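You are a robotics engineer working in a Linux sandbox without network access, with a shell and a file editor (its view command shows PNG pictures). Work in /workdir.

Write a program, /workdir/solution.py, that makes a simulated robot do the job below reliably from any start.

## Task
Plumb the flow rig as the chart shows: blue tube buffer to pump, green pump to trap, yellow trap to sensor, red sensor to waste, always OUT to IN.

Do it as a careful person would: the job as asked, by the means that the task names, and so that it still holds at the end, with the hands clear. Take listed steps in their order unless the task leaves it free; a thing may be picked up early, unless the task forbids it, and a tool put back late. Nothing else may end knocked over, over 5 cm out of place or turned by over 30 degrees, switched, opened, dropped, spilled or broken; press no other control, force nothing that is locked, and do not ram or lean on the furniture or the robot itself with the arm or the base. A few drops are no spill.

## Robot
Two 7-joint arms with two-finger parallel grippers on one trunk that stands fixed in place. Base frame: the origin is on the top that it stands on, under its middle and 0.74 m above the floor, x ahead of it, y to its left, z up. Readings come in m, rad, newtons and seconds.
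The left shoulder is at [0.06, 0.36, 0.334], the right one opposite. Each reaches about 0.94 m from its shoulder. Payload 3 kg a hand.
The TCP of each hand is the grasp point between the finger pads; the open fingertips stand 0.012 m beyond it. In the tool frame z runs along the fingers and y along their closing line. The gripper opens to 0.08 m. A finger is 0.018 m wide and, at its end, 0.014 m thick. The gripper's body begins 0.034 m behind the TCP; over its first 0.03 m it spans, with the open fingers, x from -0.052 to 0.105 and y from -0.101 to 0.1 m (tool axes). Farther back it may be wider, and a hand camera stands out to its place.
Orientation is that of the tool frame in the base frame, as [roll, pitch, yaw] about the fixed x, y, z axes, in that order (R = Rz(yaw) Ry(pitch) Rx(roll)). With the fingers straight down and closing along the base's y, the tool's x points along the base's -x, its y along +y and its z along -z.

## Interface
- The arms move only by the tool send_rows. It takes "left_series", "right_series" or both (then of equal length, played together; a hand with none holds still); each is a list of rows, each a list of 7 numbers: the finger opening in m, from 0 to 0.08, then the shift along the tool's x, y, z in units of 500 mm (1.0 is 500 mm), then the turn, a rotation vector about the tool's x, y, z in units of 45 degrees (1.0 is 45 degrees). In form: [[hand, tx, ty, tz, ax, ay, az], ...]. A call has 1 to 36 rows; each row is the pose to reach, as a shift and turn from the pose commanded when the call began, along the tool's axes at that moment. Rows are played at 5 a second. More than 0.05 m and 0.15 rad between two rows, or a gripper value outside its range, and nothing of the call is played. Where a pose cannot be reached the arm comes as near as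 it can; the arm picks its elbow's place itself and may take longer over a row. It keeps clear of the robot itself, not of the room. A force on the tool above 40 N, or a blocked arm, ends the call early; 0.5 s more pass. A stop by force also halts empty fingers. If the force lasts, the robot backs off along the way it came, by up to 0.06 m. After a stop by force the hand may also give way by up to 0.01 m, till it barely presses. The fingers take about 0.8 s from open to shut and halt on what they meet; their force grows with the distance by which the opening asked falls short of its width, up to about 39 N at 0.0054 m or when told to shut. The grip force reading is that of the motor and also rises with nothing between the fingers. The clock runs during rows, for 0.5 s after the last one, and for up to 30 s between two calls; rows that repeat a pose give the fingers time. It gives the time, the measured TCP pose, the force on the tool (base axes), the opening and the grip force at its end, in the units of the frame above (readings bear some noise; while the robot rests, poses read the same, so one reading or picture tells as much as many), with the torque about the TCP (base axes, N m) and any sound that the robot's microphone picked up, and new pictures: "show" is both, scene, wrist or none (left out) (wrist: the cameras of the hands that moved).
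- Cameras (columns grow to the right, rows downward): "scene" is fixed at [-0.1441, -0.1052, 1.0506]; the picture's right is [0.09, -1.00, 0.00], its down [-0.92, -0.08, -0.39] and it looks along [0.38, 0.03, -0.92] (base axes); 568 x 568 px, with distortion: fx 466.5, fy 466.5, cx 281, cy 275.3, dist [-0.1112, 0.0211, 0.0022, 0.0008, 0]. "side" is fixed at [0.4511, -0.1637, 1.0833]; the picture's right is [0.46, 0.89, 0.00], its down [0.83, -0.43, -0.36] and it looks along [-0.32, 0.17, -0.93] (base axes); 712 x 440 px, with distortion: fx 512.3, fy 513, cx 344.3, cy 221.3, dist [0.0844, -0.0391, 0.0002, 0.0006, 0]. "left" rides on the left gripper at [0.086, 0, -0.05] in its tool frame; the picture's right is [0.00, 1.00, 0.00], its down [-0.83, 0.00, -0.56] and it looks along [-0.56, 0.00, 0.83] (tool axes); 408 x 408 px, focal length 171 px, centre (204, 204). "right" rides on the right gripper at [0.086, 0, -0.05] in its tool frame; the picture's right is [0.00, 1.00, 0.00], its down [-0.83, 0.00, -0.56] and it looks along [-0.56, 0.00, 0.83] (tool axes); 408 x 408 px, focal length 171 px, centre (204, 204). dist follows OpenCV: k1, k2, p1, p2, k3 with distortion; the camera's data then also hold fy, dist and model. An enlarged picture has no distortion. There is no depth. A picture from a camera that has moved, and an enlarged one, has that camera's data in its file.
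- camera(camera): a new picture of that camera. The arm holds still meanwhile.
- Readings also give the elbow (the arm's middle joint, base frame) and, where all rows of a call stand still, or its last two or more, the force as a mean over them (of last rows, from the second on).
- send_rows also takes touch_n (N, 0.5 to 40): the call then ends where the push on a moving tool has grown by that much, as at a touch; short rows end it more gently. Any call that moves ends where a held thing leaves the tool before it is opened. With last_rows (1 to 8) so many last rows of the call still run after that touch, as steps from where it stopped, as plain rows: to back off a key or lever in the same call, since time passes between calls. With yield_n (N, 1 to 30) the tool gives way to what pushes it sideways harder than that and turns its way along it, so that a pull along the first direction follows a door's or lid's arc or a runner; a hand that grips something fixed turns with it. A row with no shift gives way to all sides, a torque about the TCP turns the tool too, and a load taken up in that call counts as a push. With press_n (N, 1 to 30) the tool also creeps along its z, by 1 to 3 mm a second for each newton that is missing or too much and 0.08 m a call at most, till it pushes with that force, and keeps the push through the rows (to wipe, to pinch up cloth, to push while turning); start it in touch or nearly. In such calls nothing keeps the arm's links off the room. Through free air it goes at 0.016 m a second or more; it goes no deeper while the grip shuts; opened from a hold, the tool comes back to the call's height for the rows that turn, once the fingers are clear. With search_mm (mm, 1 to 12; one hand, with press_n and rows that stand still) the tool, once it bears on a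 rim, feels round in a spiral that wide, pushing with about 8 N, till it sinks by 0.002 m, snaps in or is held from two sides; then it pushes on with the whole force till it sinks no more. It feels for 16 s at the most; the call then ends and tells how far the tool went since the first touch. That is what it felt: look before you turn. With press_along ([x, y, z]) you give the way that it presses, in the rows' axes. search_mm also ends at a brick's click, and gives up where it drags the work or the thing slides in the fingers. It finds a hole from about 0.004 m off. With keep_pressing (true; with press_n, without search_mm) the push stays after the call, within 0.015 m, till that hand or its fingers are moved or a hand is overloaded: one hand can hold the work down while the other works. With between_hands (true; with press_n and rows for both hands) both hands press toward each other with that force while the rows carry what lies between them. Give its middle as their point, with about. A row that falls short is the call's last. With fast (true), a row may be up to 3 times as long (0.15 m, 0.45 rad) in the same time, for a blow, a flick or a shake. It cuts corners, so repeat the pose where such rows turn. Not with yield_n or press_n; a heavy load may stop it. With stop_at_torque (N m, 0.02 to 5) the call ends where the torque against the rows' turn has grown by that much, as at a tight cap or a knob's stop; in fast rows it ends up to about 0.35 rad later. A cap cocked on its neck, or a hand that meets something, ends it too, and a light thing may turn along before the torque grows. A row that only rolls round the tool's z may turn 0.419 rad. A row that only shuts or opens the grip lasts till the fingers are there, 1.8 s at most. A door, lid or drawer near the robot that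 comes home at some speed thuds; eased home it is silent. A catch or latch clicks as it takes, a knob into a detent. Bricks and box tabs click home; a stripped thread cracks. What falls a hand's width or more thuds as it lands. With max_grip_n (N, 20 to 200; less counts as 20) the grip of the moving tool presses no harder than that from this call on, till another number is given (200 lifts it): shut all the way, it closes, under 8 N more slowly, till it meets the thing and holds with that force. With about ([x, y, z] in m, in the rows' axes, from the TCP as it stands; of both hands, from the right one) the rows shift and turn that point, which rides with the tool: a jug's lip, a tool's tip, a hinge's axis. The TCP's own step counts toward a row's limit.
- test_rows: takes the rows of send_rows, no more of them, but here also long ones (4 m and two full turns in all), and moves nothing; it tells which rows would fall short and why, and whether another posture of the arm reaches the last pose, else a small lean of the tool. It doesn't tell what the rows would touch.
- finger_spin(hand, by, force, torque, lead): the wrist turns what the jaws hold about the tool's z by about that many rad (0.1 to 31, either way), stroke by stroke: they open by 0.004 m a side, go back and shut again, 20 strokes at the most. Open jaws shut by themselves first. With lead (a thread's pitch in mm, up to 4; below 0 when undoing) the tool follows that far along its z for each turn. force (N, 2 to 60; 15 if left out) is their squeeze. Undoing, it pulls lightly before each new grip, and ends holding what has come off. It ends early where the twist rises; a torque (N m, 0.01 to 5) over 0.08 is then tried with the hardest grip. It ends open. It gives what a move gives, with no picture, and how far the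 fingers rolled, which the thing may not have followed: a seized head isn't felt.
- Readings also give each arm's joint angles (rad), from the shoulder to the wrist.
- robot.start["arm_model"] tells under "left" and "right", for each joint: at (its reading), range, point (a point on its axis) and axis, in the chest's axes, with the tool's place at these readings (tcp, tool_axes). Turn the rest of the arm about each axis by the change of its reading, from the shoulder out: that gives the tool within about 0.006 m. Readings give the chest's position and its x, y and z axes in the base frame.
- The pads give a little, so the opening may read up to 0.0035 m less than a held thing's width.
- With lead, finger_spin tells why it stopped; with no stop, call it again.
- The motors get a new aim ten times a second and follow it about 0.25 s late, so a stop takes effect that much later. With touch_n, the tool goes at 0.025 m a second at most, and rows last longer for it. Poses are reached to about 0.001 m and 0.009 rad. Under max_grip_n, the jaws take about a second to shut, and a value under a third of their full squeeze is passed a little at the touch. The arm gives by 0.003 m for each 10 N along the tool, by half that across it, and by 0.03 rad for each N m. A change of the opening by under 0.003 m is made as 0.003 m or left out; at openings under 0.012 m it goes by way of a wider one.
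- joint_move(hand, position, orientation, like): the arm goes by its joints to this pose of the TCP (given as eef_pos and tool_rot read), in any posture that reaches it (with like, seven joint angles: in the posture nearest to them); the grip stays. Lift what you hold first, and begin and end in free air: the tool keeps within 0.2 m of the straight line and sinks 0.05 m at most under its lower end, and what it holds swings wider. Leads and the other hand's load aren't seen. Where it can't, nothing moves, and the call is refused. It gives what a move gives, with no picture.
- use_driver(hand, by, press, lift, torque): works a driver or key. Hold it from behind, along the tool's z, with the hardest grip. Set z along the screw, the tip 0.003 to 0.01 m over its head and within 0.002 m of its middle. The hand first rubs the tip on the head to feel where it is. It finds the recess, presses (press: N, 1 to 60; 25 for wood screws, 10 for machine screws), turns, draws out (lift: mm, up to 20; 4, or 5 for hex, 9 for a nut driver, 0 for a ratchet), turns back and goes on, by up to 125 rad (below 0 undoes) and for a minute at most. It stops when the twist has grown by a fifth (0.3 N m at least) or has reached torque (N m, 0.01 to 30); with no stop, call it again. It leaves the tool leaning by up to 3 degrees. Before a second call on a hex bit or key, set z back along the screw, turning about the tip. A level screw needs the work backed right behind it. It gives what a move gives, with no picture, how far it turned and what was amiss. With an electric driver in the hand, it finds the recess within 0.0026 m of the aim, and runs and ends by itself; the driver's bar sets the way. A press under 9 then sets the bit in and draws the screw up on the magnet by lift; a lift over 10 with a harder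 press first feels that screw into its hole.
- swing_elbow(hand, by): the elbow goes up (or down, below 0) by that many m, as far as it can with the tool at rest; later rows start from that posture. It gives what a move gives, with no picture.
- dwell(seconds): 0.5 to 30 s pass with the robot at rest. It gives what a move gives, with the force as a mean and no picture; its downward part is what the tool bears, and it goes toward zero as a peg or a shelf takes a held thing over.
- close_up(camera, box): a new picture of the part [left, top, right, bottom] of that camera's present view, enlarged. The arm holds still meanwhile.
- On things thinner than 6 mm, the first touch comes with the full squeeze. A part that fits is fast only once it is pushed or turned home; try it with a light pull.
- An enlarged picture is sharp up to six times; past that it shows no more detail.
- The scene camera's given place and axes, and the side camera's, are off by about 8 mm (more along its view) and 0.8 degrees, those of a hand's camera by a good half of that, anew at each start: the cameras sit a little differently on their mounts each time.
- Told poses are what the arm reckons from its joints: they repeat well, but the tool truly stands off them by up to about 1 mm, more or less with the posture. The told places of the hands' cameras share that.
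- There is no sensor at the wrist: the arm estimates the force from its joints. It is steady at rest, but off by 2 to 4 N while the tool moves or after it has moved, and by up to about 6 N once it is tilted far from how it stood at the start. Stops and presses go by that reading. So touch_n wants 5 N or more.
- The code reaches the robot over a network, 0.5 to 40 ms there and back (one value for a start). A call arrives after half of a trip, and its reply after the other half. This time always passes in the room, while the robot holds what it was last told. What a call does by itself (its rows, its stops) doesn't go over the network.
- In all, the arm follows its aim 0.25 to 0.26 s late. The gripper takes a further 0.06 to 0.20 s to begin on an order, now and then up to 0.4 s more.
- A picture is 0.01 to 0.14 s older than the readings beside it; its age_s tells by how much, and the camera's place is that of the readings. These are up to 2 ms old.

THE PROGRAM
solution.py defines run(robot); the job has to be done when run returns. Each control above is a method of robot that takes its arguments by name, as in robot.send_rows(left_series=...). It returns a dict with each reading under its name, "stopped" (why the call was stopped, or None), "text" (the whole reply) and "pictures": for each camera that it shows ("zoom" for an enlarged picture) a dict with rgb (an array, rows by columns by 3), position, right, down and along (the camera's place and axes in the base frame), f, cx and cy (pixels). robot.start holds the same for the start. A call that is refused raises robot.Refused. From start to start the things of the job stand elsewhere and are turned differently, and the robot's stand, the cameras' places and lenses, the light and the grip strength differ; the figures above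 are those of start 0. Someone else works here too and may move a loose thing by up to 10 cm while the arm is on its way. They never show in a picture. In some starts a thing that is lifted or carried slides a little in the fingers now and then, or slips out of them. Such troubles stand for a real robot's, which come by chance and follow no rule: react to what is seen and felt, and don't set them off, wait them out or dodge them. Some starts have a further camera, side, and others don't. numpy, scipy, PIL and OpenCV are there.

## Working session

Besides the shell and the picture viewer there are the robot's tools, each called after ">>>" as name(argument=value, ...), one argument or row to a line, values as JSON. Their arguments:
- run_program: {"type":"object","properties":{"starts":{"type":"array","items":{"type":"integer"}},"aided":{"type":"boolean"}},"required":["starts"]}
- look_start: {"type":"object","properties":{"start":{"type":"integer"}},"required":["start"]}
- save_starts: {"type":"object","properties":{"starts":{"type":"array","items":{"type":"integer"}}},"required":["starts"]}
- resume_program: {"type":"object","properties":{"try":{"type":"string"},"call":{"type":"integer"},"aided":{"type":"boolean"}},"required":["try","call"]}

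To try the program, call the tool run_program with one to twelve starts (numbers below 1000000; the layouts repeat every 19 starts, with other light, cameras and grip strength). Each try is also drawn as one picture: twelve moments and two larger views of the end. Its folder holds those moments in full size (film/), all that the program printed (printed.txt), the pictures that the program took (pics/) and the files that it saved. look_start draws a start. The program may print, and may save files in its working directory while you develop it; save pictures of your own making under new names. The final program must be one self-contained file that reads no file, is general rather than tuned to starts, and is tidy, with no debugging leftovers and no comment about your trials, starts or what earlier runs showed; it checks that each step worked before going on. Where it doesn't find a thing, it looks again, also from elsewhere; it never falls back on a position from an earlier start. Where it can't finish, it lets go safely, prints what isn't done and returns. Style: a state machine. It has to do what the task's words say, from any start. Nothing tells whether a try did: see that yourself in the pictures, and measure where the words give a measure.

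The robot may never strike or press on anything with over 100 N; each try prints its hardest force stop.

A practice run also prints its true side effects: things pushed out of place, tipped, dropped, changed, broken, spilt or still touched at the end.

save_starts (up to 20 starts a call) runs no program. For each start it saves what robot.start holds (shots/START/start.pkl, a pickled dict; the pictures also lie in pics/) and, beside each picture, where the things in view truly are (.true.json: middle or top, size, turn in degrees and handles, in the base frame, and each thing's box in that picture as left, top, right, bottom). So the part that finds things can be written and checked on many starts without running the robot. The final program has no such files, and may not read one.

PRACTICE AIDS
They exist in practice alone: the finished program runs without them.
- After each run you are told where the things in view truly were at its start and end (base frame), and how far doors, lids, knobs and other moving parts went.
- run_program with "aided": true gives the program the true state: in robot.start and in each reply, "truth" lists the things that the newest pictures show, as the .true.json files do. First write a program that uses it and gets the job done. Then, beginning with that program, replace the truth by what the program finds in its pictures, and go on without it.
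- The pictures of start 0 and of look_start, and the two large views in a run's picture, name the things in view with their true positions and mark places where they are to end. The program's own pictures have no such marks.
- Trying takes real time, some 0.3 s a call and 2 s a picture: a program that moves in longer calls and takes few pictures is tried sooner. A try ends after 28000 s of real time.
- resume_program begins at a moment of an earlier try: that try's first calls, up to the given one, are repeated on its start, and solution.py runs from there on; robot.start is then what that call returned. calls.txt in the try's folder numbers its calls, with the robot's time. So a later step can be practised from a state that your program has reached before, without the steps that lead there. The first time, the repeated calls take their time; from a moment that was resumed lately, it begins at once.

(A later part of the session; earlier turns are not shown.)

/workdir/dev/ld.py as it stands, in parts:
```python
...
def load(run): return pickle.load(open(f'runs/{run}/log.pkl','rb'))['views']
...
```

```bash
cd /workdir && cat src/e_job.py; cat dev/wrap.py dev/build.sh
```

```text
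# ---------------------------------------------------------------------------------------------
# The state machine
# ---------------------------------------------------------------------------------------------

MOST_LOOKS = 16  # for one port
MOST_INSPECTIONS = 8
MOST_SETBACKS = 30
PICKING_LIMIT, PLUGGING_LIMIT = 0.125, 0.145  # how far an arm works toward its own side
# How the left hand may turn and roll to get at a port, plainest first; the right one mirrors it.
APPROACHES = np.array([(0, 0), (0, 8), (0, -8), (0, 15), (0, -15), (0, 22), (0, -22), (-2, -15),
                       (-2, -22), (-3.5, -22), (-3.5, -28)])
# Turns and slopes about a port's mouth that free a connector which sticks half way.
ROCKING = [(0, 0), (0, 0), (0, 0), (0, 2), (0, 4), (0, 6), (0, 8), (0, 8), (3, 6), (3, 3), (0, 3),
           (-3, 3), (-3, 0), (0, -2), (0, -4), (0, -4), (0, -1)]


@dataclass
class Effort:
    """What has been tried for the port in hand."""
    port: Port
    looks: int = 0
    rechecked: bool = False
    stuck: set = field(default_factory=set)  # arms that found no good grip as things lie
    too_short: set = field(default_factory=set)  # arms that didn't reach the port
    bad_grips: list = field(default_factory=list)
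    used_spots: list = field(default_factory=list)


class Plumber:
    """Each state is a method that returns the next state; None ends the job."""

    def __init__(self, robot):
        self.robot = robot
        readings = dict(robot.start)
        self.arms = [Arm(robot, readings, "left", 1), Arm(robot, readings, "right", -1)]
        self.arm = None  # the arm at work; the other one is parked
        self.plugged, self.given_up = set(), []
        self.effort = self.grip = self.overview = self.target = self.failed_state = None
        self.connectors, self.clouds = [], {}
        self.setbacks = self.inspections = 0
        self.verified = False

    def run(self):
        state = self.clear_the_way
        while state is not None and self.setbacks < MOST_SETBACKS + 5:
            try:
                state = state()
            except (Setback, self.robot.Refused) as setback:
                print(f"{state.__name__}: {setback}")
                self.setbacks += 1
                self.failed_state, state = state, self.recover
        missing = [str(port) for port in PORTS if port not in self.plugged]
        print("Not done: " + "; ".join(missing) if missing else "All four tubes are plugged in.")

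    # --- getting about ------------------------------------------------------------------------

    @property
    def rig(self):
        return self.arm.rig

    def other_arm(self):
        return self.arms[self.arm is self.arms[0]]

    def room(self, pose):
        """How far the hand and the connector in it would be from the rig at this pose."""
        if self.rig is None:
            return np.inf
        points = hand_points(pose, self.arm.opening)
        if self.holding() and self.grip.on_collar:
            points = np.r_[points, (pose @ self.grip.held).place([[NOSE[1], 0.0, -NOSE[2]]])]
        return self.rig.clearance(points, self.plugged)

    def routes(self, goal):
        """Ways to the goal that pass over the tubes and clear the rig, the most direct first."""
        here = self.arm.pose
        margin = min(0.005, self.room(here), self.room(goal)) - 0.001
        if here.is_near(goal, 0.025, 20) and min(here.position[2], goal.position[2]) > 0.04:
            yield [goal]
        for detour in (False, True):
            for height, slant in itertools.product(TRAVEL_HEIGHTS, (False, True)):
                start, end = (pose.drawn_back(rise / -pose.axes[2, 2]) if slant else
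                              pose.shifted(rise * UP) for pose in (here, goal)
                              for rise in [max(height - pose.position[2], 0.0)])
                middle = Pose(np.array([0.215, -0.04 * self.arm.side, height]), tool_axes(0.0, 8.0))
                way = [here, start, *[middle] * detour, end, goal]
                legs = [(a, b) for a, b in zip(way, way[1:]) if not a.is_near(b, 0.002, 0.5)]
                if all(self.room(pose) > margin for a, b in legs for pose in a.towards(b, 0.015)):
                    yield [b for _, b in legs[:-1]] + [goal]
                    break

    def route(self, goal, *then):
        """A way to the goal that the arm can follow, also on through further poses; or None."""
        return next((way for way in self.routes(goal) if self.arm.can_reach(*way, *then)), None)

    def travel(self, goal, step=0.04):
        """Go to the goal, or as near to it as the arm comes."""
        way = self.route(goal) or [*self.routes(goal), None][0]
        if way is None:
            raise Setback("there is no clear way")
        self.arm.move(*way, step=step)

    def first_in_reach(self, options, approach):
        """The first option with a pose that the hand gets to by way of approach(pose)."""
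        failed = []
        for option in options:
            if len(failed) < 40 and not any(option.pose.is_near(pose, 0.02, 3) for pose in failed):
                if self.route(approach(option.pose), option.pose):
                    return option
                failed.append(option.pose)
        return None

    def come_up(self):
        """Bring the working hand up to its ready pose, in a posture with the elbow on top."""
        arm = self.arm
        if arm.miss(arm.ready_pose) > 0.01:
            self.travel(arm.ready_pose)
        if arm.pose.position[2] < 0.24:
            raise Setback("the hand doesn't come up")
        if arm.twisted or arm.miss(arm.ready_pose) > 0.01:
            arm.swing_to(arm.ready_pose, WORK_JOINTS)

    def put_arm_away(self):
        if self.arm is not None:
            self.come_up()
            self.arm.swing_to(self.arm.park_pose, PARK_JOINTS)
            self.arm = None

    def take_arm(self, arm):
        if arm is not self.arm:
            self.put_arm_away()
            self.arm = arm
            arm.swing_to(arm.ready_pose, WORK_JOINTS)

    def look(self, points=None):
        """A picture from the working hand, without the connectors that are plugged in."""
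        view = self.arm.look(points)
        for port in self.plugged:
            view.hide(self.rig.seat(port).rims(RELIEF[0], COLLAR[1], COLLAR[2] + 0.0015))
        return view

    def holding(self):
        return (self.grip is not None and self.arm.opening == 0.0
                and self.arm.width > self.grip.widths[0])

    def let_go(self):
        """Open the fingers a little and draw the hand back along them."""
        self.grip = None
        self.arm.set_opening(float(np.clip(self.arm.width + 0.011, 0.018, 0.08)))
        self.arm.move(self.arm.pose.drawn_back(0.024), step=0.012)

    def put_down(self):
        """Lower what the hand holds to just above the table, and let go of it."""
        if self.holding():
            self.arm.feel_to(self.arm.pose.at_height(0.028))
        self.grip = None
        self.arm.set_opening(max(self.arm.opening, 0.025))

    def back_off(self):
        """Get the hand out of a tight place, by the first of a few ways that is free."""
        here = self.arm.pose
        goals = [here.shifted(shift) for shift in (
            [0.015, 0.0, 0.025], [0.0, 0.0, 0.03], [-0.02, 0.0, 0.02], [-0.02, 0.0, 0.0],
            [0.0, -0.04 * np.sign(here.position[1]), 0.01])]
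        for goal in sorted(goals, key=lambda goal: -min(self.room(goal), 0.006)):
            if self.room(goal) > 0.0:
                with contextlib.suppress(Setback):
                    return self.arm.move(goal, step=0.015)

    def can_plug(self, arm):
        return (arm.side * self.rig.mouth(self.effort.port)[1] < PLUGGING_LIMIT
                and arm.name not in self.effort.too_short)

    # --- getting ready ------------------------------------------------------------------------

    def clear_the_way(self):
        """Park both hands high above the far side of the table."""
        for arm in sorted(self.arms, key=lambda arm: arm.side * arm.pose.position[1]):
            x, y, z = arm.pose.position
            arm.opening = 0.08
            arm.move(Pose(np.array([min(x, 0.54), y, max(z, 0.42)]), tool_axes()), arm.park_pose)
            arm.swing_to(arm.park_pose, PARK_JOINTS)
        return self.find_the_rig

    def find_the_rig(self):
        """With each hand: find the rig, then calibrate the camera on its ports."""
        for arm in self.arms:
            for y, tilt in ((0.0, 12.0), (-0.08, 5.0), (0.05, 20.0)):
                if arm.rig is None:
                    self.take_arm(arm)
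                    self.come_up()
                    arm.move(Pose(np.array([0.23, y * arm.side, 0.24]), tool_axes(0.0, tilt)))
                    self.calibrate_arm(arm, find_rig(arm.look()))
            if arm.rig is None:
                print(f"The {arm.name} camera doesn't find the rig.")
                return self.finish
        return self.choose_port

    def calibrate_arm(self, arm, rough):
        if rough is None:
            return
        arm.rig, views, side, result = rough, [], arm.side, None
        try:
            for y, z, yaw, tilt, roll in ((0.03, 0.11, -30, 10, 0), (-0.04, 0.11, 25, 10, 0),
                                          (-0.14, 0.11, 0, 20, 0), (-0.10, 0.16, 0, -10, 15)):
                self.travel(Pose(rough.to_base([-0.065, y * side, z]),
                                 tool_axes(rough.yaw + yaw * side, tilt, roll * side)))
                field_of_view = CAMERA_PLACE + around(UP, 0.82) @ CAMERA_AXES
                views.append(arm.look(arm.pose.place(field_of_view)))
            result = calibrate(views, rough)
        finally:
            arm.mount, arm.rig = result or (np.zeros(6), None)

    # --- finding a connector ------------------------------------------------------------------

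    def choose_port(self):
        """Take the tubes in their order; a port that was given up gets a second turn at the end."""
        waiting = [port for port in PORTS
                   if port not in self.plugged and self.given_up.count(port) < 2]
        doubtful = any(arm.heard_pop for arm in self.arms) or not (waiting or self.verified)
        if doubtful and self.inspections < MOST_INSPECTIONS:
            return self.inspect
        if not waiting:
            return self.finish
        self.effort = Effort(min(waiting, key=self.given_up.count))
        return self.seek

    def lag(self, end, ends):
        """How far this end of the tube lies from the side that belongs to the port in hand.

        Each end goes to the port on its own side, so that the tube doesn't get twisted."""
        port = self.effort.port
        side = np.sign(self.rig.port_y(port) - self.rig.port_y(port.partner)) * self.rig.axes[:, 1]
        return max(other.centre @ side for other in ends) - end.centre @ side

    def seek(self):
        """Look over the whole table for a loose end of the right colour, and choose an arm."""
        effort, arm = self.effort, self.arm
        if effort.looks >= MOST_LOOKS:
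            self.given_up.append(effort.port)
            return self.choose_port
        arm.opening = 0.08
        if arm.twisted:
            self.come_up()
        y = (0.0, -0.1, 0.04)[effort.looks // 2 % 3] * arm.side
        self.travel(Pose(np.array([self.rig.origin[0] - 0.02, y, 0.24]), tool_axes(0.0, -20.0)))
        self.overview = self.look()
        loose = [port for port in (effort.port, effort.port.partner) if port not in self.plugged]
        ends = spot_connectors([self.overview], effort.port.colour, self.rig, (-0.4, 0.4),
                               (COLLAR[2],), 0.3)[:len(loose)]
        ends = [end for end in ends if end.quality > ends[0].quality - 0.25]
        if not ends:
            self.target = self.rig.to_base([-0.1, (0.0, 0.17, -0.17)[effort.looks % 3], 0.0])
            return self.survey
        if effort.looks == 0 and effort.port.partner not in self.given_up:
            # The farther port comes first: then the leading end tows the other one behind it.
            middle = np.mean([end.centre[1] for end in ends])
            effort.port = max(loose, key=lambda port: abs(self.rig.mouth(port)[1] - middle))
        ends = sorted(ends, key=lambda end: self.lag(end, ends))
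        end = ends[effort.looks // 4 % len(ends)]
        close = [one.centre for one in ends if np.linalg.norm(one.centre - end.centre) < 0.1]
        self.target = np.mean(close, axis=0)
        self.take_arm(min(self.arms, key=lambda arm: self.arm_cost(arm, end.centre[1])))
        return self.survey

    def arm_cost(self, arm, y):
        """Arms work best on the side away from them; the one that can plug is preferred."""
        return (10.0 * (arm.name in self.effort.stuck) + 5.0 * (arm.side * y > PICKING_LIMIT)
                + 2.0 * (not self.can_plug(arm)) + 0.5 * (arm is not self.arm)
                + 8.0 * max(arm.side * y, arm.side * self.rig.mouth(self.effort.port)[1], 0.03))

    def survey(self):
        """Measure the connectors and the tubes about the target from three sides."""
        effort, side, views = self.effort, self.arm.side, []
        effort.looks += 1
        self.arm.opening = 0.08
        x, y = self.rig.origin[0], -side * np.clip(-side * self.target[1], 0.0, 0.12)
        for place, tilt in (([x - 0.02, y, 0.18], -20.0),
                            ([x - 0.075, y + 0.08 * side, 0.16], -6.0),
                            ([x - 0.075, y - 0.08 * side, 0.16], -6.0)):
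            self.travel(Pose(np.array(place), tool_axes(0.0, tilt)))
            views.append(self.look(around(self.target - [0.02, 0.0, 0.0], 0.11)))
        self.connectors = measure_connectors(views, effort.port.colour, self.rig, self.target)
        self.clouds = {colour: np.r_[tube_points(views, colour, self.rig),
                                     nose_points(views, colour, self.rig, self.target)]
                       for colour in PAINTS}
        for port, connector in itertools.product((effort.port, effort.port.partner),
                                                 self.connectors):
            depth, beside = self.depth_in(port, connector)
            if beside < 0.003 and depth > NOSE[1] - NOSE[0] - 0.0015:
                self.plugged.add(port)
                return self.choose_port
        return self.choose_grip if self.connectors else self.seek

    def depth_in(self, port, connector):
        """How deep the nose's tip is in the port, and how far from the port's axis."""
        depth, side, height = (connector.at(NOSE[1]) - self.rig.mouth(port)) @ self.rig.axes
        return depth, np.hypot(side, height)

    def choose_grip(self):
        """Take the cheapest grip that the arm reaches; if there is none, let the other arm try."""
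        effort, colour, grips = self.effort, self.effort.port.colour, []
        others = np.concatenate([cloud for name, cloud in self.clouds.items() if name != colour])
        for connector in self.connectors:
< truncated lines 304-363 >
...     depth, beside = self.depth_in(effort.port, grip.connector)
        if depth > 0.0 and beside < 0.005 and grip.fit_to_plug:
            return self.press
        arm.move(arm.pose.drawn_back(0.024), step=0.012)
        return self.carry if grip.fit_to_plug and self.can_plug(arm) else self.lay_out

    def free_space(self, place):
        """How far the other tubes are from a place on the table, as the overview showed them."""
        span = np.arange(-0.04, 0.041, 0.002)
        points = place + grid(span, span, [-0.004])[:, :, 0]
        taken = self.overview.sample(self.overview.covered(self.effort.port.colour), points) > 0.4
        distance = np.linalg.norm((points - place) * [1.2, 1.0, 0.0], axis=2)
        return distance[taken].min() if taken.any() else 0.04

    def laying_places(self):
        """Poses in which the hand could set its connector down for a better grip, best first."""
        grip, arm, effort = self.grip, self.arm, self.effort
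        plugger = arm if self.can_plug(arm) else self.other_arm()
        tether = self.rig.mouth(effort.port.partner)
        best_y = 0.8 * grip.connector.centre[1] + 0.2 * self.rig.mouth(effort.port)[1]
        best_depth = 0.06 if MODULE_TOPS[effort.port.module][1] > 0.15 else 0.075
        places = []
        for depth, y in itertools.product((0.05, 0.06, 0.075, 0.09, 0.11, 0.14),
                                          np.arange(-0.18, 0.181, 0.015)):
            place = np.array([self.rig.to_base([-depth, y, 0.0])[0], y, COLLAR[2]])
            if effort.port.partner in self.plugged and np.linalg.norm(place - tether) > 0.21:
                continue
            cost = 30 * abs(depth - best_depth) + 9 * abs(y - best_y)
            cost += 100 * max(0.035 - self.free_space(place), 0.0)
            cost += 40 * (max(plugger.side * y - 0.04, 0.0) + max(arm.side * y - 0.06, 0.0))
            cost += sum(np.exp(-np.linalg.norm(place - used) / 0.02) for used in effort.used_spots)
            places.append((cost, place))
        places, options = sorted(places, key=lambda place: place[0])[:50], []
        for (cost, place), heading, pitch in itertools.product(places, range(-180, 180, 15),
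                                                               (0, 10, -10)):
            pose = Pose(place, attitude(self.rig.yaw + heading, pitch)) @ grip.held.inverse()
            height = max(pose.position[2] + abs(pitch) / 3000, lowest_height(pose.axes))
            pose = pose.at_height(height + 0.001)
            if (strain(pose) < 2.5 and pose.place(HAND_BODY)[:, 2].min() > 0.012
                    and self.room(pose) > 0.005):
                total = cost + abs(heading) / 25 + abs(pitch) / 30 + strain(pose)
                options.append(replace(grip, point=place, pose=pose, cost=total))
        return sorted(options, key=lambda option: option.cost)

    def lay_out(self):
        """Lay the connector in a free place before the rig, pointing at it, for a better grip."""
        arm, effort = self.arm, self.effort
        chosen = self.first_in_reach(self.laying_places(), lambda pose: pose.shifted(0.025 * UP))
        if chosen is None:
            self.note_bad_grip()
            self.put_down()
            self.back_off()
            return self.seek
        self.target = chosen.point
        effort.used_spots.append(self.target)
        self.travel(chosen.pose.shifted(0.025 * UP), step=0.025)
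        if not self.holding():
            raise Setback("the connector slipped out")
        arm.feel_to(chosen.pose)
        carry_on = self.grip.on_collar and self.can_plug(arm) and effort.looks < MOST_LOOKS
        self.let_go()
        return self.survey if carry_on and not arm.twisted else self.seek

    # --- plugging it --------------------------------------------------------------------------

    def plug_pose(self, gap, yaw, roll):
        """The hand's pose that holds the nose that gap before the port.

        The nose points up a little, as the push bends the wrist the other way. Further pushes
        with the same grip try other slopes."""
        axes = attitude(self.rig.yaw + yaw, (2, 6, -2)[self.grip.presses % 3], roll)
        tip = self.rig.mouth(self.effort.port) - gap * self.rig.inward
        return Pose(tip - NOSE[1] * axes[:, 0], axes) @ self.grip.held.inverse()

    def way_to_port(self):
        """Poses that lead before the port, the last being the one to press from; or None."""
        for yaw, roll in self.arm.side * APPROACHES:
            before = self.plug_pose(0.012, 3 * yaw, roll)
            start, home = self.plug_pose(0.004, yaw, roll), self.plug_pose(-0.011, yaw, roll)
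            if self.rig.clearance(home.place(HAND_BODY), self.plugged) > 0.0015:
                way = self.route(before, start, home)
                if way:
                    return way + [start]
        return None

    def carry(self):
        """Bring the connector before its port."""
        way = self.way_to_port()
        if way is None:
            self.effort.too_short = {self.arm.name} if self.can_plug(self.other_arm()) else set()
            return self.lay_out
        self.arm.move(*way[:-1], step=0.025)
        return self.aim

    def aim(self):
        """Look how the connector now sits in the fingers, and set its nose before the hole."""
        arm, grip = self.arm, self.grip
        if not self.holding():
            raise Setback("the connector slipped out")
        expected = arm.pose @ grip.held
        view = arm.look(around(expected.position, 0.015, 0.015))
        seen = measure_held(view, self.effort.port.colour, expected)
        if seen is None:
            grip.held = arm.pose.inverse() @ expected.shifted(-0.012 * UP)  # it may hang lower
            return self.lay_out
        grip.held = arm.pose.inverse() @ seen
        grip.held.position[1] = 0.0
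        way = grip.presses < 3 and grip.lean < MOST_LEAN and self.way_to_port()
        if not way:
            return self.lay_out
        arm.move(*way, step=0.008)
        if arm.miss(way[-1]) > 0.006:
            raise Setback("the hand doesn't get to the port")
        return self.press

    def press(self):
        """Press the connector in, feeling for the hole and if need be rocking it, till it snaps."""
        arm, port, inward = self.arm, self.effort.port, self.rig.inward
        snapped = arm.push([arm.pose] * 3, inward, search_mm=5)
        if not snapped and self.holding():
            mouth = Pose(self.rig.mouth(port), self.rig.axes)
            hand = mouth.inverse() @ arm.pose
            poses = [mouth @ Pose(np.zeros(3), attitude(*turn)) @ hand for turn in ROCKING]
            snapped = arm.push(poses, inward)
        if snapped:
            self.plugged.add(port)
            self.verified = False
            self.let_go()
            return self.choose_port
        self.grip.presses += 1
        arm.move(arm.pose.shifted(-0.02 * inward), step=0.005)
        return self.aim

    # --- checking and ending ------------------------------------------------------------------

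    def inspect(self):
        """Look at every port; those whose collar doesn't meet the panel are to be done again."""
        self.inspections += 1
        for arm in self.arms:
            arm.heard_pop = False
        arm, unseen = self.arm, set(self.plugged)
        arm.opening = 0.08
        if arm.twisted:
            self.come_up()
        for y in -arm.side * np.array([0.17, 0.0, -0.17, 0.1, -0.1]):
            seats = {port: self.rig.seat(port) for port in unseen
                     if abs(self.rig.port_y(port) - y) < 0.13}
            if not seats:
                continue
            place = self.rig.to_base([-0.05, y, 0.15])
            place[1] = arm.side * np.clip(arm.side * place[1], -0.18, 0.08)
            self.travel(Pose(place, tool_axes(self.rig.yaw, -5.0)))
            view = arm.look(np.concatenate([around(seat.centre, 0.03) for seat in seats.values()]))
            for port, seat in seats.items():
                seen = fit_connector([view], port.colour, seat, (0.004, 0.001, 0.0001, 2, 1))
                if seen.quality > 0.6 and (seat.centre - seen.centre) @ self.rig.inward < 0.0025:
                    unseen.discard(port)
        self.plugged -= unseen
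        self.verified = True
        return self.choose_port

    def recover(self):
        """After a setback: put down what is held, get the hand clear and look afresh."""
        arm = self.arm
        if arm is None:
            return self.clear_the_way if self.setbacks < MOST_SETBACKS else None
        if self.holding() and self.failed_state in (self.take, self.carry, self.aim, self.press):
            self.back_off()
            return self.lay_out
        self.put_down()
        self.back_off()
        if self.setbacks >= MOST_SETBACKS:
            return self.finish
        if any(arm.rig is None for arm in self.arms):
            return self.find_the_rig
        busy = self.effort is not None and self.effort.port not in self.plugged
        return self.seek if busy else self.choose_port

    def finish(self):
        self.put_arm_away()
        return None


def run(robot):
    Plumber(robot).run()


# ======================= development logging (not part of the final program) =======================
import pickle as _pk, time as _tm, traceback as _tb
np.set_printoptions(precision=4, suppress=True, linewidth=200)
_LOG = {'views': [], 'events': []}
_F = open('dev.txt', 'w')
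def _say(*a):
    print(*a, file=_F, flush=True)
_PL = [None]; _LIMIT = 900
class _Spy:
    def __init__(s, r): s._r = r; s.start = r.start; s.Refused = r.Refused; s.truth = None; s.n = 0
    def __getattr__(s, k):
        f = getattr(s._r, k)
        def g(**kw):
            r = f(**kw); s.n += 1
            if r.get('time_s', 0) > _LIMIT: raise RuntimeError('dev time limit')
            s.t = r.get('time_s', 0)
            if r.get('truth'): s.truth = r['truth']
            if k in ('camera', 'close_up'):
                s.pic = list(r['pictures'].values())[0]
            elif k == 'test_rows':
                if 'fall short' in r['text']: _say('      test no:', r['text'][28:130])
            else:
                h = kw.get('hand') or ('left' if 'left_series' in kw else 'right')
                ex = [l for l in r['text'].split('\n') if not l.startswith(("left_", "right_", "chest", "time_s", "head")) and "joints allow" not in l]
                R = Rotation.from_euler('xyz', r[h + '_tool_rot']).as_matrix() @ np.diag([-1., 1, -1])
                e = Rotation.from_matrix(R).as_euler('ZYX', degrees=True) * [1, -1, 1]
                _say(f"    #{s.n} {r['time_s']} {k[:4]} {h[0]} {[a for a in kw if a.endswith('_n')] or ''} p", np.array(r[h + '_eef_pos']), np.round(e, 1), 'F', r[h + '_contact_force'], 'w', r[h + '_width'], 'q', np.round(r[h + '_joint angles'], 1), 'ey', r[h + '_elbow'][1], ' | '.join(ex)[:330])
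            return r
        return g
_look = Arm.look
def _look2(self, points=None):
    v = _look(self, points); pl = _PL[0]
    ok, jpg = cv2.imencode('.png', np.ascontiguousarray(self.robot.pic['rgb'][..., ::-1]))
    g = pl.grip
    _LOG['views'].append(dict({k: x for k, x in self.robot.pic.items() if k != 'rgb'}, png=jpg, n=self.robot.n, cam=self.name, state=pl._state, pos=self.pose.position, axes=self.pose.axes, mount=self.mount, white=self.white, rig=None if self.rig is None else self.rig.pose, truth=self.robot.truth, colour=pl.effort and pl.effort.port.colour, port=pl.effort and PORTS.index(pl.effort.port), held=g and (g.held.position.copy(), g.held.axes), plugged=[PORTS.index(p) for p in pl.plugged], target=pl.target))
    _say(f'    #{self.robot.n} view {len(_LOG["views"]) - 1}')
    return v
Arm.look = _look2
_fit = fit_connector
def fit_connector(views, colour, guess, spread, rounds=2):
    c = _fit(views, colour, guess, spread, rounds)
    if len(views) == 1: _say('      fit', colour, np.round((c.centre - guess.centre) * 1000, 1), round(heading_of(c.axis) - heading_of(guess.axis), 1), round(c.quality, 2))
    return c
_mh = measure_held
def measure_held(view, colour, expected):
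    p = _mh(view, colour, expected)
    ts = [t for t in _PL[0].robot.truth or [] if t['name'] == colour + ' connector']
    t = min(ts, key=lambda t: np.linalg.norm(np.array(t['centre']) - expected.position)) if ts else None
    _say('      held', None if p is None else (np.round((p.position - expected.position) * 1000, 1), round(pitch_of(p.axes[:, 0]))), 'true', t and (np.round((np.array(t['centre']) - expected.position) * 1000, 1), t['tilt'] - 90))
    return p
def _wrap_state(name):
    f = getattr(Plumber, name)
    def g(self):
        self._state = name; t = _tm.process_time()
        _say(name.upper(), self.effort and self.effort.port, self.arm and self.arm.name)
        n0 = self.robot.n
        try: r = f(self)
        except (Setback, self.robot.Refused) as e: _say('  SETBACK', e); raise
        finally: _LOG['events'].append((name, self.effort and PORTS.index(self.effort.port), n0))
        if name == 'find_the_rig':
            for a in self.arms: _say('  rig', a.rig and a.rig.pose, a.mount)
        if name == 'seek': _say('  target', self.target)
        if name == 'survey':
            for c in self.connectors: _say('  conn', c.centre, round(heading_of(c.axis)), round(pitch_of(c.axis)), round(c.quality, 2))
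            for t_ in self.robot.truth or []:
                if t_['name'] == self.effort.port.colour + ' connector': _say('  true', t_['centre'], wrap(t_['yaw'] + 90), t_['tilt'] - 90)
        if name == 'choose_grip' and r.__name__ == 'hover':
            q = self.grip; e = Rotation.from_matrix(q.pose.axes @ np.diag([-1., 1, -1])).as_euler('ZYX', degrees=True) * [1, -1, 1]
            _say('  grip', q.pose.position, np.round(e), 'spot', round(q.spot, 3), 'open', round(q.opening, 3), 'cost', round(q.cost, 2), 'plug' if q.fit_to_plug else '')
        if _tm.process_time() - t > 2: _say('  cpu', round(_tm.process_time() - t, 1))
        return r
    g.__name__ = name
    setattr(Plumber, name, g)
for _n in 'clear_the_way find_the_rig choose_port seek survey choose_grip hover take lay_out carry aim press inspect recover finish'.split():
    if hasattr(Plumber, _n): _wrap_state(_n)
def run(robot):
    pl = _PL[0] = Plumber(_Spy(robot))
    try:
        pl.run()
    except Exception:
        _say(_tb.format_exc()); print(_tb.format_exc()[-500:] if 'dev time' not in _tb.format_exc() else 'DEV LIMIT')
    ev = _LOG['events']
    print(' '.join(f"{k}:" + ''.join({'seek': 's', 'survey': 'v', 'take': 't', 'lay_out': 'L', 'regrip': 'r', 'press': 'P', 'recover': '!', 'inspect': 'I'}.get(n, '') for n, p, _ in ev if p == k) for k in range(8)))
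    _pk.dump(_LOG, open('log.pkl', 'wb'))
cd /workdir
cat src/a_model.py src/b_see.py src/c_plan.py src/d_move.py src/e_job.py > dev/clean.py
if [ "$1" = final ]; then cp dev/clean.py solution.py; else cat dev/clean.py dev/wrap.py > solution.py; fi
python3 -m py_compile solution.py && wc -l solution.py
```

```bash
cd /workdir && sed -n 296,368p src/e_job.py; cat dev/sh.py dev/vw.py dev/g.py dev/seat.py
```

```text
        depth, side, height = (connector.at(NOSE[1]) - self.rig.mouth(port)) @ self.rig.axes
        return depth, np.hypot(side, height)

    def choose_grip(self):
        """Take the cheapest grip that the arm reaches; if there is none, let the other arm try."""
        effort, colour, grips = self.effort, self.effort.port.colour, []
        others = np.concatenate([cloud for name, cloud in self.clouds.items() if name != colour])
        for connector in self.connectors:
            lag = self.lag(connector, self.connectors)
            for grip in possible_grips(connector, effort.port, self.clouds[colour], others,
                                       self.rig, self.plugged):
                grip.cost += min(100.0 * lag, 3.0)
                grip.cost += 1.5 * (grip.fit_to_plug and not self.can_plug(self.arm))
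                for bad in effort.bad_grips:
                    grip.cost += 2.0 * np.exp(-np.linalg.norm(grip.pose.position - bad) / 0.01)
                grips.append(grip)
        grips.sort(key=lambda grip: grip.cost)
        self.arm.opening = 0.025
        self.grip = self.first_in_reach(grips, lambda pose: pose.drawn_back(HOVER))
        if self.grip is not None:
            return self.hover
        effort.stuck = {self.arm.name}
        return self.seek

    # --- taking it ----------------------------------------------------------------------------

    def hover(self):
        """Stand over the place to be gripped and check that the connector still lies there."""
        grip, effort = self.grip, self.effort
        above, colour = grip.pose.drawn_back(HOVER), effort.port.colour
        self.arm.opening = grip.opening
        self.travel(above)
        if self.arm.miss(above) > 0.008:
            self.note_bad_grip()
            raise Setback("the hand doesn't get over the connector")
        view = self.look(around(grip.point, 0.035, 0.01))
        if grip.on_collar:
            seen = fit_connector([view], colour, grip.connector, (0.004, 0.004, 0.0003, 8, 1))
            shift = np.linalg.norm(seen.centre - grip.connector.centre)
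            there = seen.quality > 0.6 and shift < 0.003
        else:
            there = view.sample(view.paints[colour], around(grip.point, 0.002)[None]).max() > 0.5
        if there or effort.rechecked:
            effort.rechecked = False
            return self.take
        effort.rechecked, self.grip = True, None
        return self.seek

    def note_bad_grip(self):
        """Shun this place from now on; after three bad grips the other arm gets a turn."""
        self.effort.bad_grips.append(self.grip.pose.position)
        if len(self.effort.bad_grips) % 3 == 0:
            self.effort.stuck = {self.arm.name}

    def take(self):
        """Feel down to the connector, shut the fingers and judge by their width what they hold."""
        grip, arm, effort = self.grip, self.arm, self.effort
        if arm.feel_to(grip.pose) < 0.006:
            arm.set_opening(0.0)
        if not self.holding() or arm.width > grip.widths[1]:
            self.note_bad_grip()
            self.let_go()
            return self.seek
        effort.stuck = set()
        grip.fit_to_plug &= arm.pose.is_near(grip.pose, 0.003, 5)
        grip.held = arm.pose.inverse() @ grip.pose @ grip.held
        grip.held.position[1] = 0.0
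        depth, beside = self.depth_in(effort.port, grip.connector)
        if depth > 0.0 and beside < 0.005 and grip.fit_to_plug:
            return self.press
        arm.move(arm.pose.drawn_back(0.024), step=0.012)
        return self.carry if grip.fit_to_plug and self.can_plug(arm) else self.lay_out

import sys,re
f=f'runs/{sys.argv[1]}/dev.txt'; a=int(sys.argv[2]); b=int(sys.argv[3]); mode=sys.argv[4] if len(sys.argv)>4 else ''
n=0;st=''
for l in open(f):
    l=l.rstrip(); m=re.match(r'\s+#(\d+)',l)
    if m: n=int(m[1])
    if l and not l.startswith(" "): st=l.split()[0]
    if not a<=n<=b: continue
    if 'cpu' in l or l.startswith(('CHOOSE_','HOVER','SURVEY')): continue
    if m and 'view' in l and st not in('AIM','SEEK','HOVER'): continue
    if m and 'view' not in l and st in('SEEK','SURVEY','INSPECT','FIND_THE_RIG') and 'short' not in l and 'stopped' not in l and 'heard' not in l and 'f' not in mode: continue
    if 'test no' in l and 't' not in mode: continue
    l=re.sub(r' +',' ',l).replace('hand out of reach, approached as far as the arm can','SHORT').replace('the commanded pose is now the measured one','').replace(' tube in','').replace("(the readings are from after the stop)",'').replace('send ','').replace("['touch_n']",'T').replace("['press_n']",'P').replace('tool went since the first touch','went')
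    l=re.sub(r'(stops so far|hardest press)[^|]*','',l); l=re.sub(r' ey \S+','',l); l=l if 'q' in mode else re.sub(r' q \[[^]]*\]','',l)
    print(l[:250])
import sys,pickle,cv2,numpy as np
sys.path.insert(0,'dev')
from mont import mont
L=pickle.load(open(f'runs/{sys.argv[1]}/log.pkl','rb'))['views']
size,cols=int(sys.argv[2]),int(sys.argv[3])
sel=[]
for a in sys.argv[4:]:
    if a.isdigit(): sel.append(int(a))
    elif ':' in a and a[0].isdigit(): sel+=list(range(*[int(x) for x in a.split(':')]))
    else:
        st,*r=a.split(':'); r=[int(x) for x in r]
        sel+=[i for i,v in enumerate(L) if v['state']==st][slice(*r) if r else slice(None)]
ims=[]
for i in sel:
    v=L[i]; im=cv2.imdecode(v['png'],1)[::-1,::-1].copy()
    cv2.putText(im,f"{i} #{v['n']} {v['state']} {v['cam'][0]} p{v['port']}",(4,20),0,0.7,(0,0,255),2); ims.append(im)
mont(ims,'v/a.png',size,cols)
exec(open('dev/ld.py').read())
np.set_printoptions(precision=3)
run=sys.argv[1]; L=load(run); ims=[]
for i in map(int,sys.argv[2:]):
    vs=L[i:i+3]; assert all(v['state']=='survey' for v in vs),[v['state'] for v in vs]
    v=vs[0]; rig=Rig(*v['rig']); plugged={PORTS[k] for k in v['plugged']}; V=[mk(x) for x in vs]; port=PORTS[v['port']]
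    for w in V:
        for p in plugged: w.hide(rig.seat(p).rims(RELIEF[0], COLLAR[1], COLLAR[2] + 0.0015))
    cs=measure_connectors(V,port.colour,rig,v['target'])
    clouds={c:np.r_[tube_points(V,c,rig),nose_points(V,c,rig,v['target'])] for c in PAINTS}
    others=np.concatenate([c for n,c in clouds.items() if n!=port.colour])
    k=2000; im=np.full((600,600,3),255,np.uint8); ctr=v['target']
    px=lambda p:(int(300-(p[1]-ctr[1])*k),int(200-(p[0]-ctr[0])*k))
    COL=dict(blue=(255,0,0),green=(0,160,0),yellow=(0,200,230),red=(0,0,255))
    cv2.line(im,px([0.28,1]),px([0.28,-1]),(0,0,0),2)
    for c,cl in clouds.items():
        for j,p in enumerate(cl):
            cv2.circle(im,px(p),int(p[3]*k),COL[c],1)
        for p in cl[::25]: cv2.putText(im,f'{p[2]*1000:.0f}',px(p),0,0.45,(0,0,0),1)
    for c in cs:
        cv2.arrowedLine(im,px(c.at(-0.021)),px(c.at(0.021)),(0,0,0),2)
        gs=sorted(possible_grips(c,port,clouds[port.colour],others,rig,plugged),key=lambda g:g.cost)
        print(i,port,c.centre,round(heading_of(c.axis)),round(pitch_of(c.axis)),len(gs))
        for g in [g for g in gs if g.fit_to_plug][:2]+[g for g in gs if g.on_collar and not g.fit_to_plug][:2]+[g for g in gs if not g.on_collar][:2]:
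            print('    ',round(g.spot,3),g.pose.position,'yaw',round(heading_of(-g.pose.axes[:,0])),'tilt',round(pitch_of(-g.pose.axes[:,0])),'cost',round(g.cost,2),'intf',round(interference(g.pose,g.opening,others),2),'strain',round(strain(g.pose),2),g.fit_to_plug)
    ims+=[bgr(V[0])[::-1,::-1],im]
mont(ims,'v/a.png',450,4)
import pickle,sys,numpy as np
L=pickle.load(open(f'runs/{sys.argv[1]}/log.pkl','rb'))['views']
last={}
for i,v in enumerate(L):
    for t in v['truth'] or []:
        c=t.get('centre')
        if 'connector' in t['name'] and c[0]>0.258 and abs(c[2]-0.047)<0.004:
            k=(t['name'][:3],round(c[1]/0.02))
            k=next((q for q in last if q[0]==k[0] and abs(last[q][1]-c[1])<0.01),k)
            val=(c[0],c[1],c[2],t['yaw'],t['tilt'])
            if k not in last or abs(last[k][0]-c[0])>0.0005 or abs(last[k][3]-val[3])>2.5 or abs(last[k][4]-val[4])>2.5: print(i,v['n'],v['state'],k[0],val); last[k]=val
```

```bash
cd /workdir && grep -E '^[A-Z]|^  (grip|conn|true|SETBACK|target)|pop' runs/017_start0/dev.txt | grep -v -E '^(HOVER|CHOOSE_GRIP|CHOOSE_PORT)' | cut -c1-170 | sed -n 1,260p
```

```text
CLEAR_THE_WAY None None
FIND_THE_RIG None None
SEEK blue tube in BUFFER OUT right
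  target [ 0.2443 -0.0701  0.0061]
SURVEY blue tube in BUFFER OUT right
  conn [ 0.2488 -0.0478  0.0065] -2 0 0.92
  conn [ 0.2402 -0.0939  0.0065] -4 0 0.91
  true [0.248, -0.047, 0.007] -2.0 0
  true [0.239, -0.093, 0.007] -4.0 0
  grip [ 0.2418 -0.0475  0.0155] [-2. 26.  0.] spot -0.007 open 0.021 cost 0.05 plug
TAKE blue tube in BUFFER OUT right
CARRY blue tube in BUFFER OUT right
AIM blue tube in BUFFER OUT right
PRESS blue tube in BUFFER OUT right
SEEK blue tube in PUMP IN right
  target [ 0.1982 -0.0369  0.0061]
SURVEY blue tube in PUMP IN right
  conn [ 0.1977 -0.0375  0.0071] -61 -3 0.89
  true [0.269, 0.224, 0.047] 0.0 0
  true [0.197, -0.037, 0.007] -62.0 -2
  grip [ 0.1944 -0.0313  0.0164] [-41.  18.  -0.] spot -0.007 open 0.028 cost 0.67 plug
TAKE blue tube in PUMP IN right
CARRY blue tube in PUMP IN right
AIM blue tube in PUMP IN right
PRESS blue tube in PUMP IN right
SEEK green tube in PUMP OUT right
  target [0.1664 0.0881 0.0061]
SURVEY green tube in TRAP IN right
  conn [0.1668 0.0859 0.0133] 32 1 0.93
  true [0.165, 0.087, 0.014] 32.0 1
  true [0.148, -0.113, 0.007] -32.0 0
  grip [0.171  0.0885 0.0224] [32. 18.  0.] spot 0.005 open 0.021 cost 2.15 
TAKE green tube in TRAP IN right
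LAY_OUT green tube in TRAP IN right
SURVEY green tube in TRAP IN right
  conn [0.207  0.0928 0.0081] 5 -9 0.94
  true [0.205, 0.094, 0.008] 5.0 -7
  true [0.149, -0.1, 0.007] -56.0 0
  grip [0.2001 0.0922 0.0161] [ 5. 13. -0.] spot -0.007 open 0.021 cost 0.0 plug
TAKE green tube in TRAP IN right
CARRY green tube in TRAP IN right
AIM green tube in TRAP IN right
PRESS green tube in TRAP IN right
SEEK green tube in PUMP OUT right
  target [ 0.132  -0.0797  0.0061]
SURVEY green tube in PUMP OUT right
  conn [ 0.1315 -0.0805  0.0065] -65 0 0.89
  true [0.269, 0.138, 0.047] 0.0 0
  true [0.131, -0.08, 0.007] -64.0 0
  grip [ 0.1286 -0.0742  0.0145] [-55.  13.   0.] spot -0.007 open 0.024 cost 1.26 plug
TAKE green tube in PUMP OUT right
CARRY green tube in PUMP OUT right
AIM green tube in PUMP OUT right
PRESS green tube in PUMP OUT right
SEEK yellow tube in TRAP OUT right
  target [0.2539 0.1951 0.0061]
SURVEY yellow tube in SENSOR IN right
  conn [0.256  0.172  0.0065] 5 0 0.93
  conn [0.2513 0.2212 0.0065] 5 0 0.83
  true [0.249, 0.223, 0.007] 6.0 0
  true [0.254, 0.173, 0.007] 6.0 0
  grip [0.2401 0.1706 0.0155] [ 5. 26. -0.] spot -0.016 open 0.021 cost 2.56 
TAKE yellow tube in SENSOR IN right
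LAY_OUT yellow tube in SENSOR IN right
SURVEY yellow tube in SENSOR IN right
  conn [0.1942 0.063  0.0113] -41 -11 0.84
  true [0.248, 0.222, 0.007] 10.0 0
  true [0.193, 0.063, 0.011] -42.0 -13
  grip [0.1081 0.1377 0.0147] [-37. -15.   0.] spot -0.117 open 0.015 cost 5.57 
TAKE yellow tube in SENSOR IN right
LAY_OUT yellow tube in SENSOR IN right
SEEK yellow tube in SENSOR IN right
  target [0.2147 0.1467 0.0061]
SURVEY yellow tube in SENSOR IN right
  conn [0.2105 0.1854 0.0065] 22 0 0.93
  conn [0.2185 0.1084 0.0107] 11 -15 0.91
  true [0.208, 0.186, 0.007] 22.0 0
  true [0.217, 0.11, 0.011] 11.0 -16
  grip [0.0997 0.0912 0.0147] [  2. -15.   0.] spot -0.123 open 0.015 cost 5.61 
TAKE yellow tube in SENSOR IN right
LAY_OUT yellow tube in SENSOR IN right
SEEK yellow tube in SENSOR IN right
  target [0.1997 0.1383 0.0061]
SURVEY yellow tube in SENSOR IN right
  conn [0.1968 0.1704 0.0065] 21 0 0.93
  conn [0.2028 0.1058 0.0199] 11 0 0.93
  true [0.195, 0.171, 0.007] 21.0 0
  true [0.201, 0.107, 0.021] 12.0 -1
  grip [0.1705 0.0992 0.0257] [ 22. -28.   0.] spot -0.033 open 0.018 cost 5.02 
TAKE yellow tube in SENSOR IN right
LAY_OUT yellow tube in SENSOR IN right
SEEK yellow tube in SENSOR IN right
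  target [0.2095 0.1809 0.0061]
SURVEY yellow tube in SENSOR IN right
  conn [0.2096 0.1752 0.0065] 17 0 0.75
  conn [0.2089 0.1863 0.0065] 1 0 0.73
  true [0.207, 0.189, 0.006] 6.0 0
  true [0.208, 0.175, 0.007] 14.0 0
  grip [0.1049 0.1417 0.0147] [ 17. -15.   0.] spot -0.111 open 0.015 cost 5.43 
TAKE yellow tube in SENSOR IN right
LAY_OUT yellow tube in SENSOR IN right
SEEK yellow tube in SENSOR IN right
  target [0.2065 0.1839 0.0061]
SURVEY yellow tube in SENSOR IN right
  conn [0.2062 0.185  0.0065] 9 0 0.92
  conn [0.1974 0.1593 0.0065] 26 0 0.9
  true [0.204, 0.186, 0.007] 9.0 0
  true [0.196, 0.16, 0.007] 25.0 0
  grip [0.1119 0.1237 0.0147] [ 17. -15.   0.] spot -0.093 open 0.015 cost 5.16 
TAKE yellow tube in SENSOR IN right
LAY_OUT yellow tube in SENSOR IN right
SEEK yellow tube in SENSOR IN right
  target [0.2052 0.1569 0.0061]
SURVEY yellow tube in SENSOR IN right
  conn [0.2047 0.1828 0.0065] 0 0 0.92
  conn [0.2056 0.133  0.0065] -3 0 0.88
  true [0.203, 0.184, 0.007] 0.0 0
  true [0.204, 0.134, 0.007] -2.0 0
  grip [0.1132 0.1328 0.0128] [ 3. -0.  0.] spot -0.093 open 0.015 cost 5.14 
TAKE yellow tube in SENSOR IN right
LAY_OUT yellow tube in SENSOR IN right
SEEK yellow tube in SENSOR IN right
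  target [0.2051 0.1431 0.0061]
SURVEY yellow tube in SENSOR IN right
  conn [0.205  0.1801 0.0065] 12 0 0.94
  conn [0.2056 0.1056 0.0065] -1 0 0.91
  true [0.203, 0.181, 0.007] 12.0 0
  true [0.204, 0.107, 0.007] 0.0 0
  grip [0.1986 0.1057 0.0147] [ -1. -15.   0.] spot -0.007 open 0.021 cost 1.88 
TAKE yellow tube in SENSOR IN right
LAY_OUT yellow tube in SENSOR IN right
SURVEY yellow tube in SENSOR IN right
  conn [ 0.2339 -0.0382  0.0107] -26 -26 0.8
  true [0.269, 0.211, 0.007] 50.0 0
  true [0.233, -0.037, 0.012] -27.0 -28
  grip [0.1904 0.0043 0.0389] [-39.  -0.   0.] spot -0.069 open 0.026 cost 5.58 
TAKE yellow tube in SENSOR IN right
LAY_OUT yellow tube in SENSOR IN right
    #396 418.4 send r  p [ 0.1217 -0.0445  0.0394] [-0.4  0.2  0.1] F [-0.4, 0.7, -0.6] w 0.003 q [ 1.3  0.2  0.   2.9 -0.3  0.   1.6] ey -0.2229 heard: pop
SEEK yellow tube in SENSOR IN right
  target [ 0.1934 -0.0524  0.0061]
SURVEY yellow tube in SENSOR IN right
  conn [ 0.1938 -0.053   0.008 ] -9 -8 0.92
  true [0.266, 0.145, 0.007] 38.0 0
  true [0.193, -0.052, 0.008] -9.0 -6
  grip [ 0.1869 -0.0519  0.016 ] [-9. 13.  0.] spot -0.007 open 0.021 cost 0.0 plug
TAKE yellow tube in SENSOR IN right
CARRY yellow tube in SENSOR IN right
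AIM yellow tube in SENSOR IN right
PRESS yellow tube in SENSOR IN right
INSPECT yellow tube in SENSOR IN right
SEEK green tube in PUMP OUT right
  target [ 0.2151 -0.0177  0.0061]
SURVEY green tube in PUMP OUT right
  conn [ 0.2153 -0.018   0.0075] -7 -5 0.92
  true [0.268, 0.137, 0.047] 2.0 2
  true [0.214, -0.017, 0.007] -7.0 -4
  grip [ 0.2084 -0.0173  0.0171] [-7. 18.  0.] spot -0.007 open 0.021 cost 0.02 plug
TAKE green tube in PUMP OUT right
CARRY green tube in PUMP OUT right
AIM green tube in PUMP OUT right
PRESS green tube in PUMP OUT right
SEEK yellow tube in TRAP OUT right
  target [0.2699 0.1368 0.0061]
SURVEY yellow tube in TRAP OUT right
  conn [0.2676 0.1376 0.007 ] 44 -3 0.85
  true [0.266, 0.139, 0.008] 43.0 -6
  true [0.269, -0.086, 0.047] 1.0 2
  grip [0.1975 0.0776 0.0237] [35. 13.  0.] spot -0.093 open 0.015 cost 5.05 
TAKE yellow tube in TRAP OUT right
LAY_OUT yellow tube in TRAP OUT right
SEEK yellow tube in TRAP OUT right
  target [0.1881 0.112  0.0061]
SURVEY yellow tube in TRAP OUT right
  conn [0.1871 0.1115 0.0072] 32 -4 0.88
  true [0.186, 0.112, 0.008] 32.0 -6
  true [0.269, -0.086, 0.047] -1.0 1
  grip [0.0959 0.0603 0.0184] [ 30. -15.   0.] spot -0.105 open 0.015 cost 5.34 
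TAKE yellow tube in TRAP OUT right
LAY_OUT yellow tube in TRAP OUT right
SEEK yellow tube in TRAP OUT right
  target [0.2097 0.0963 0.0061]
SURVEY yellow tube in TRAP OUT right
  conn [0.2104 0.0966 0.0077] 11 -7 0.93
  true [0.209, 0.097, 0.008] 12.0 -5
  true [0.269, -0.086, 0.047] -1.0 1
  grip [0.2001 0.0946 0.0179] [11.  7.  0.] spot -0.011 open 0.021 cost 0.16 plug
TAKE yellow tube in TRAP OUT right
CARRY yellow tube in TRAP OUT right
AIM yellow tube in TRAP OUT right
PRESS yellow tube in TRAP OUT right
SEEK red tube in SENSOR OUT right
  target [0.2646 0.0402 0.0061]
SURVEY red tube in WASTE IN left
  conn [0.2632 0.0682 0.0065] 1 0 0.94
  conn [0.2636 0.0187 0.0065] 5 0 0.86
  true [0.263, 0.067, 0.007] 1.0 0
  true [0.263, 0.018, 0.007] 5.0 0
  grip [0.1951 0.0126 0.0145] [ 4. 13.  0.] spot -0.069 open 0.015 cost 4.71 
TAKE red tube in WASTE IN left
LAY_OUT red tube in WASTE IN left
SEEK red tube in WASTE IN left
  target [ 0.2203 -0.121   0.0064]
SURVEY red tube in WASTE IN left
  conn [ 0.2201 -0.1208  0.0065] 1 0 0.93
  true [0.247, 0.045, 0.007] 26.0 0
  true [0.22, -0.121, 0.007] 1.0 0
  grip [ 0.2131 -0.1209  0.0155] [ 1. 26.  0.] spot -0.007 open 0.021 cost 0.05 plug
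TAKE red tube in WASTE IN left
CARRY red tube in WASTE IN left
AIM red tube in WASTE IN left
PRESS red tube in WASTE IN left
SEEK red tube in SENSOR OUT left
  target [0.2307 0.0375 0.0064]
SURVEY red tube in SENSOR OUT left
  conn [0.2301 0.0363 0.0087] 45 -13 0.84
  true [0.23, 0.036, 0.009] 48.0 -13
  true [0.269, -0.224, 0.047] -1.0 0
  grip [0.1995 0.0045 0.0245] [28. 13.  0.] spot -0.045 open 0.022 cost 4.81 
TAKE red tube in SENSOR OUT left
LAY_OUT red tube in SENSOR OUT left
SEEK red tube in SENSOR OUT left
  target [ 0.2107 -0.1066  0.0064]
SURVEY red tube in SENSOR OUT left
  conn [ 0.2123 -0.1053  0.0065] 21 0 0.93
  true [0.212, -0.106, 0.007] 21.0 0
  true [0.269, -0.224, 0.047] -1.0 0
  grip [ 0.2058 -0.1077  0.0145] [21. 13.  0.] spot -0.007 open 0.021 cost 0.0 plug
TAKE red tube in SENSOR OUT left
CARRY red tube in SENSOR OUT left
AIM red tube in SENSOR OUT left
PRESS red tube in SENSOR OUT left
INSPECT red tube in SENSOR OUT left
FINISH red tube in SENSOR OUT left
```

```bash
cd /workdir && cat dev/ld.py dev/mont.py; python3 - <<'E'
import pickle
L=pickle.load(open('runs/017_start0/log.pkl','rb'))['views']
print([(i,v['port']) for i,v in enumerate(L) if v['state']=='survey' and L[i-1]['state']!='survey'])
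E
```

```text
import sys,pickle,time,glob; sys.path.insert(0,'dev')
exec(open('src/a_model.py').read()+open('src/b_see.py').read()+open('src/c_plan.py').read()+open('src/d_move.py').read())
from mont import mont
np.set_printoptions(precision=1,suppress=True,linewidth=190)
def load(run): return pickle.load(open(f'runs/{run}/log.pkl','rb'))['views']
def mk(v,mount=None):
    return View(dict(v,rgb=cv2.imdecode(v['png'],1)[...,::-1]),v['axes'],v['mount'] if mount is None else mount,v['white'])
def true_conns(v,colour=None):
    out=[]
    for t in v['truth'] or []:
        if t['name']==(colour or v['colour'])+' connector':
            out.append(Connector(np.array(t['centre']),attitude(t['yaw']+90,t['tilt']-90)[:,0]))
    return out
def bgr(V): return (V.rgb[...,::-1]*255).clip(0,255).astype(np.uint8).copy()
def draw(im,V,c,col):
    px=grid(np.arange(408.),np.arange(408.)).reshape(-1,2)
    m=(outline_distance(V,c,px)<0).reshape(408,408).T.astype(np.uint8)
    cv2.drawContours(im,cv2.findContours(m,cv2.RETR_LIST,cv2.CHAIN_APPROX_NONE)[0],-1,col,1)
import sys,glob,cv2,numpy as np
def mont(files,out,size=530,cols=3):
    a=[]
    for x in files:
        im=cv2.imread(x) if isinstance(x,str) else x
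        s=size/max(im.shape[:2]); im=cv2.resize(im,None,fx=s,fy=s,interpolation=cv2.INTER_CUBIC if s>1 else cv2.INTER_AREA)
        c=np.zeros((size,size,3),np.uint8); c[:im.shape[0],:im.shape[1]]=im[:size,:size]
        if isinstance(x,str): cv2.putText(c,x.split('/')[-1][:-4],(4,16),0,0.55,(0,0,255),2)
        a.append(c)
    while len(a)%cols: a.append(a[0]*0)
    cv2.imwrite(out,np.vstack([np.hstack(a[i:i+cols]) for i in range(0,len(a),cols)]))
if __name__=='__main__':
    size,cols=int(sys.argv[1]),int(sys.argv[2])
    mont(sys.argv[3:],'v/a.png',size,cols)
[(11, 0), (17, 1), (23, 3), (27, 3), (33, 2), (39, 5), (43, 5), (48, 5), (53, 5), (58, 5), (63, 5), (68, 5), (73, 5), (77, 5), (82, 5), (92, 2), (98, 4), (103, 4), (108, 4), (114, 7), (119, 7), (125, 6), (130, 6)]
```

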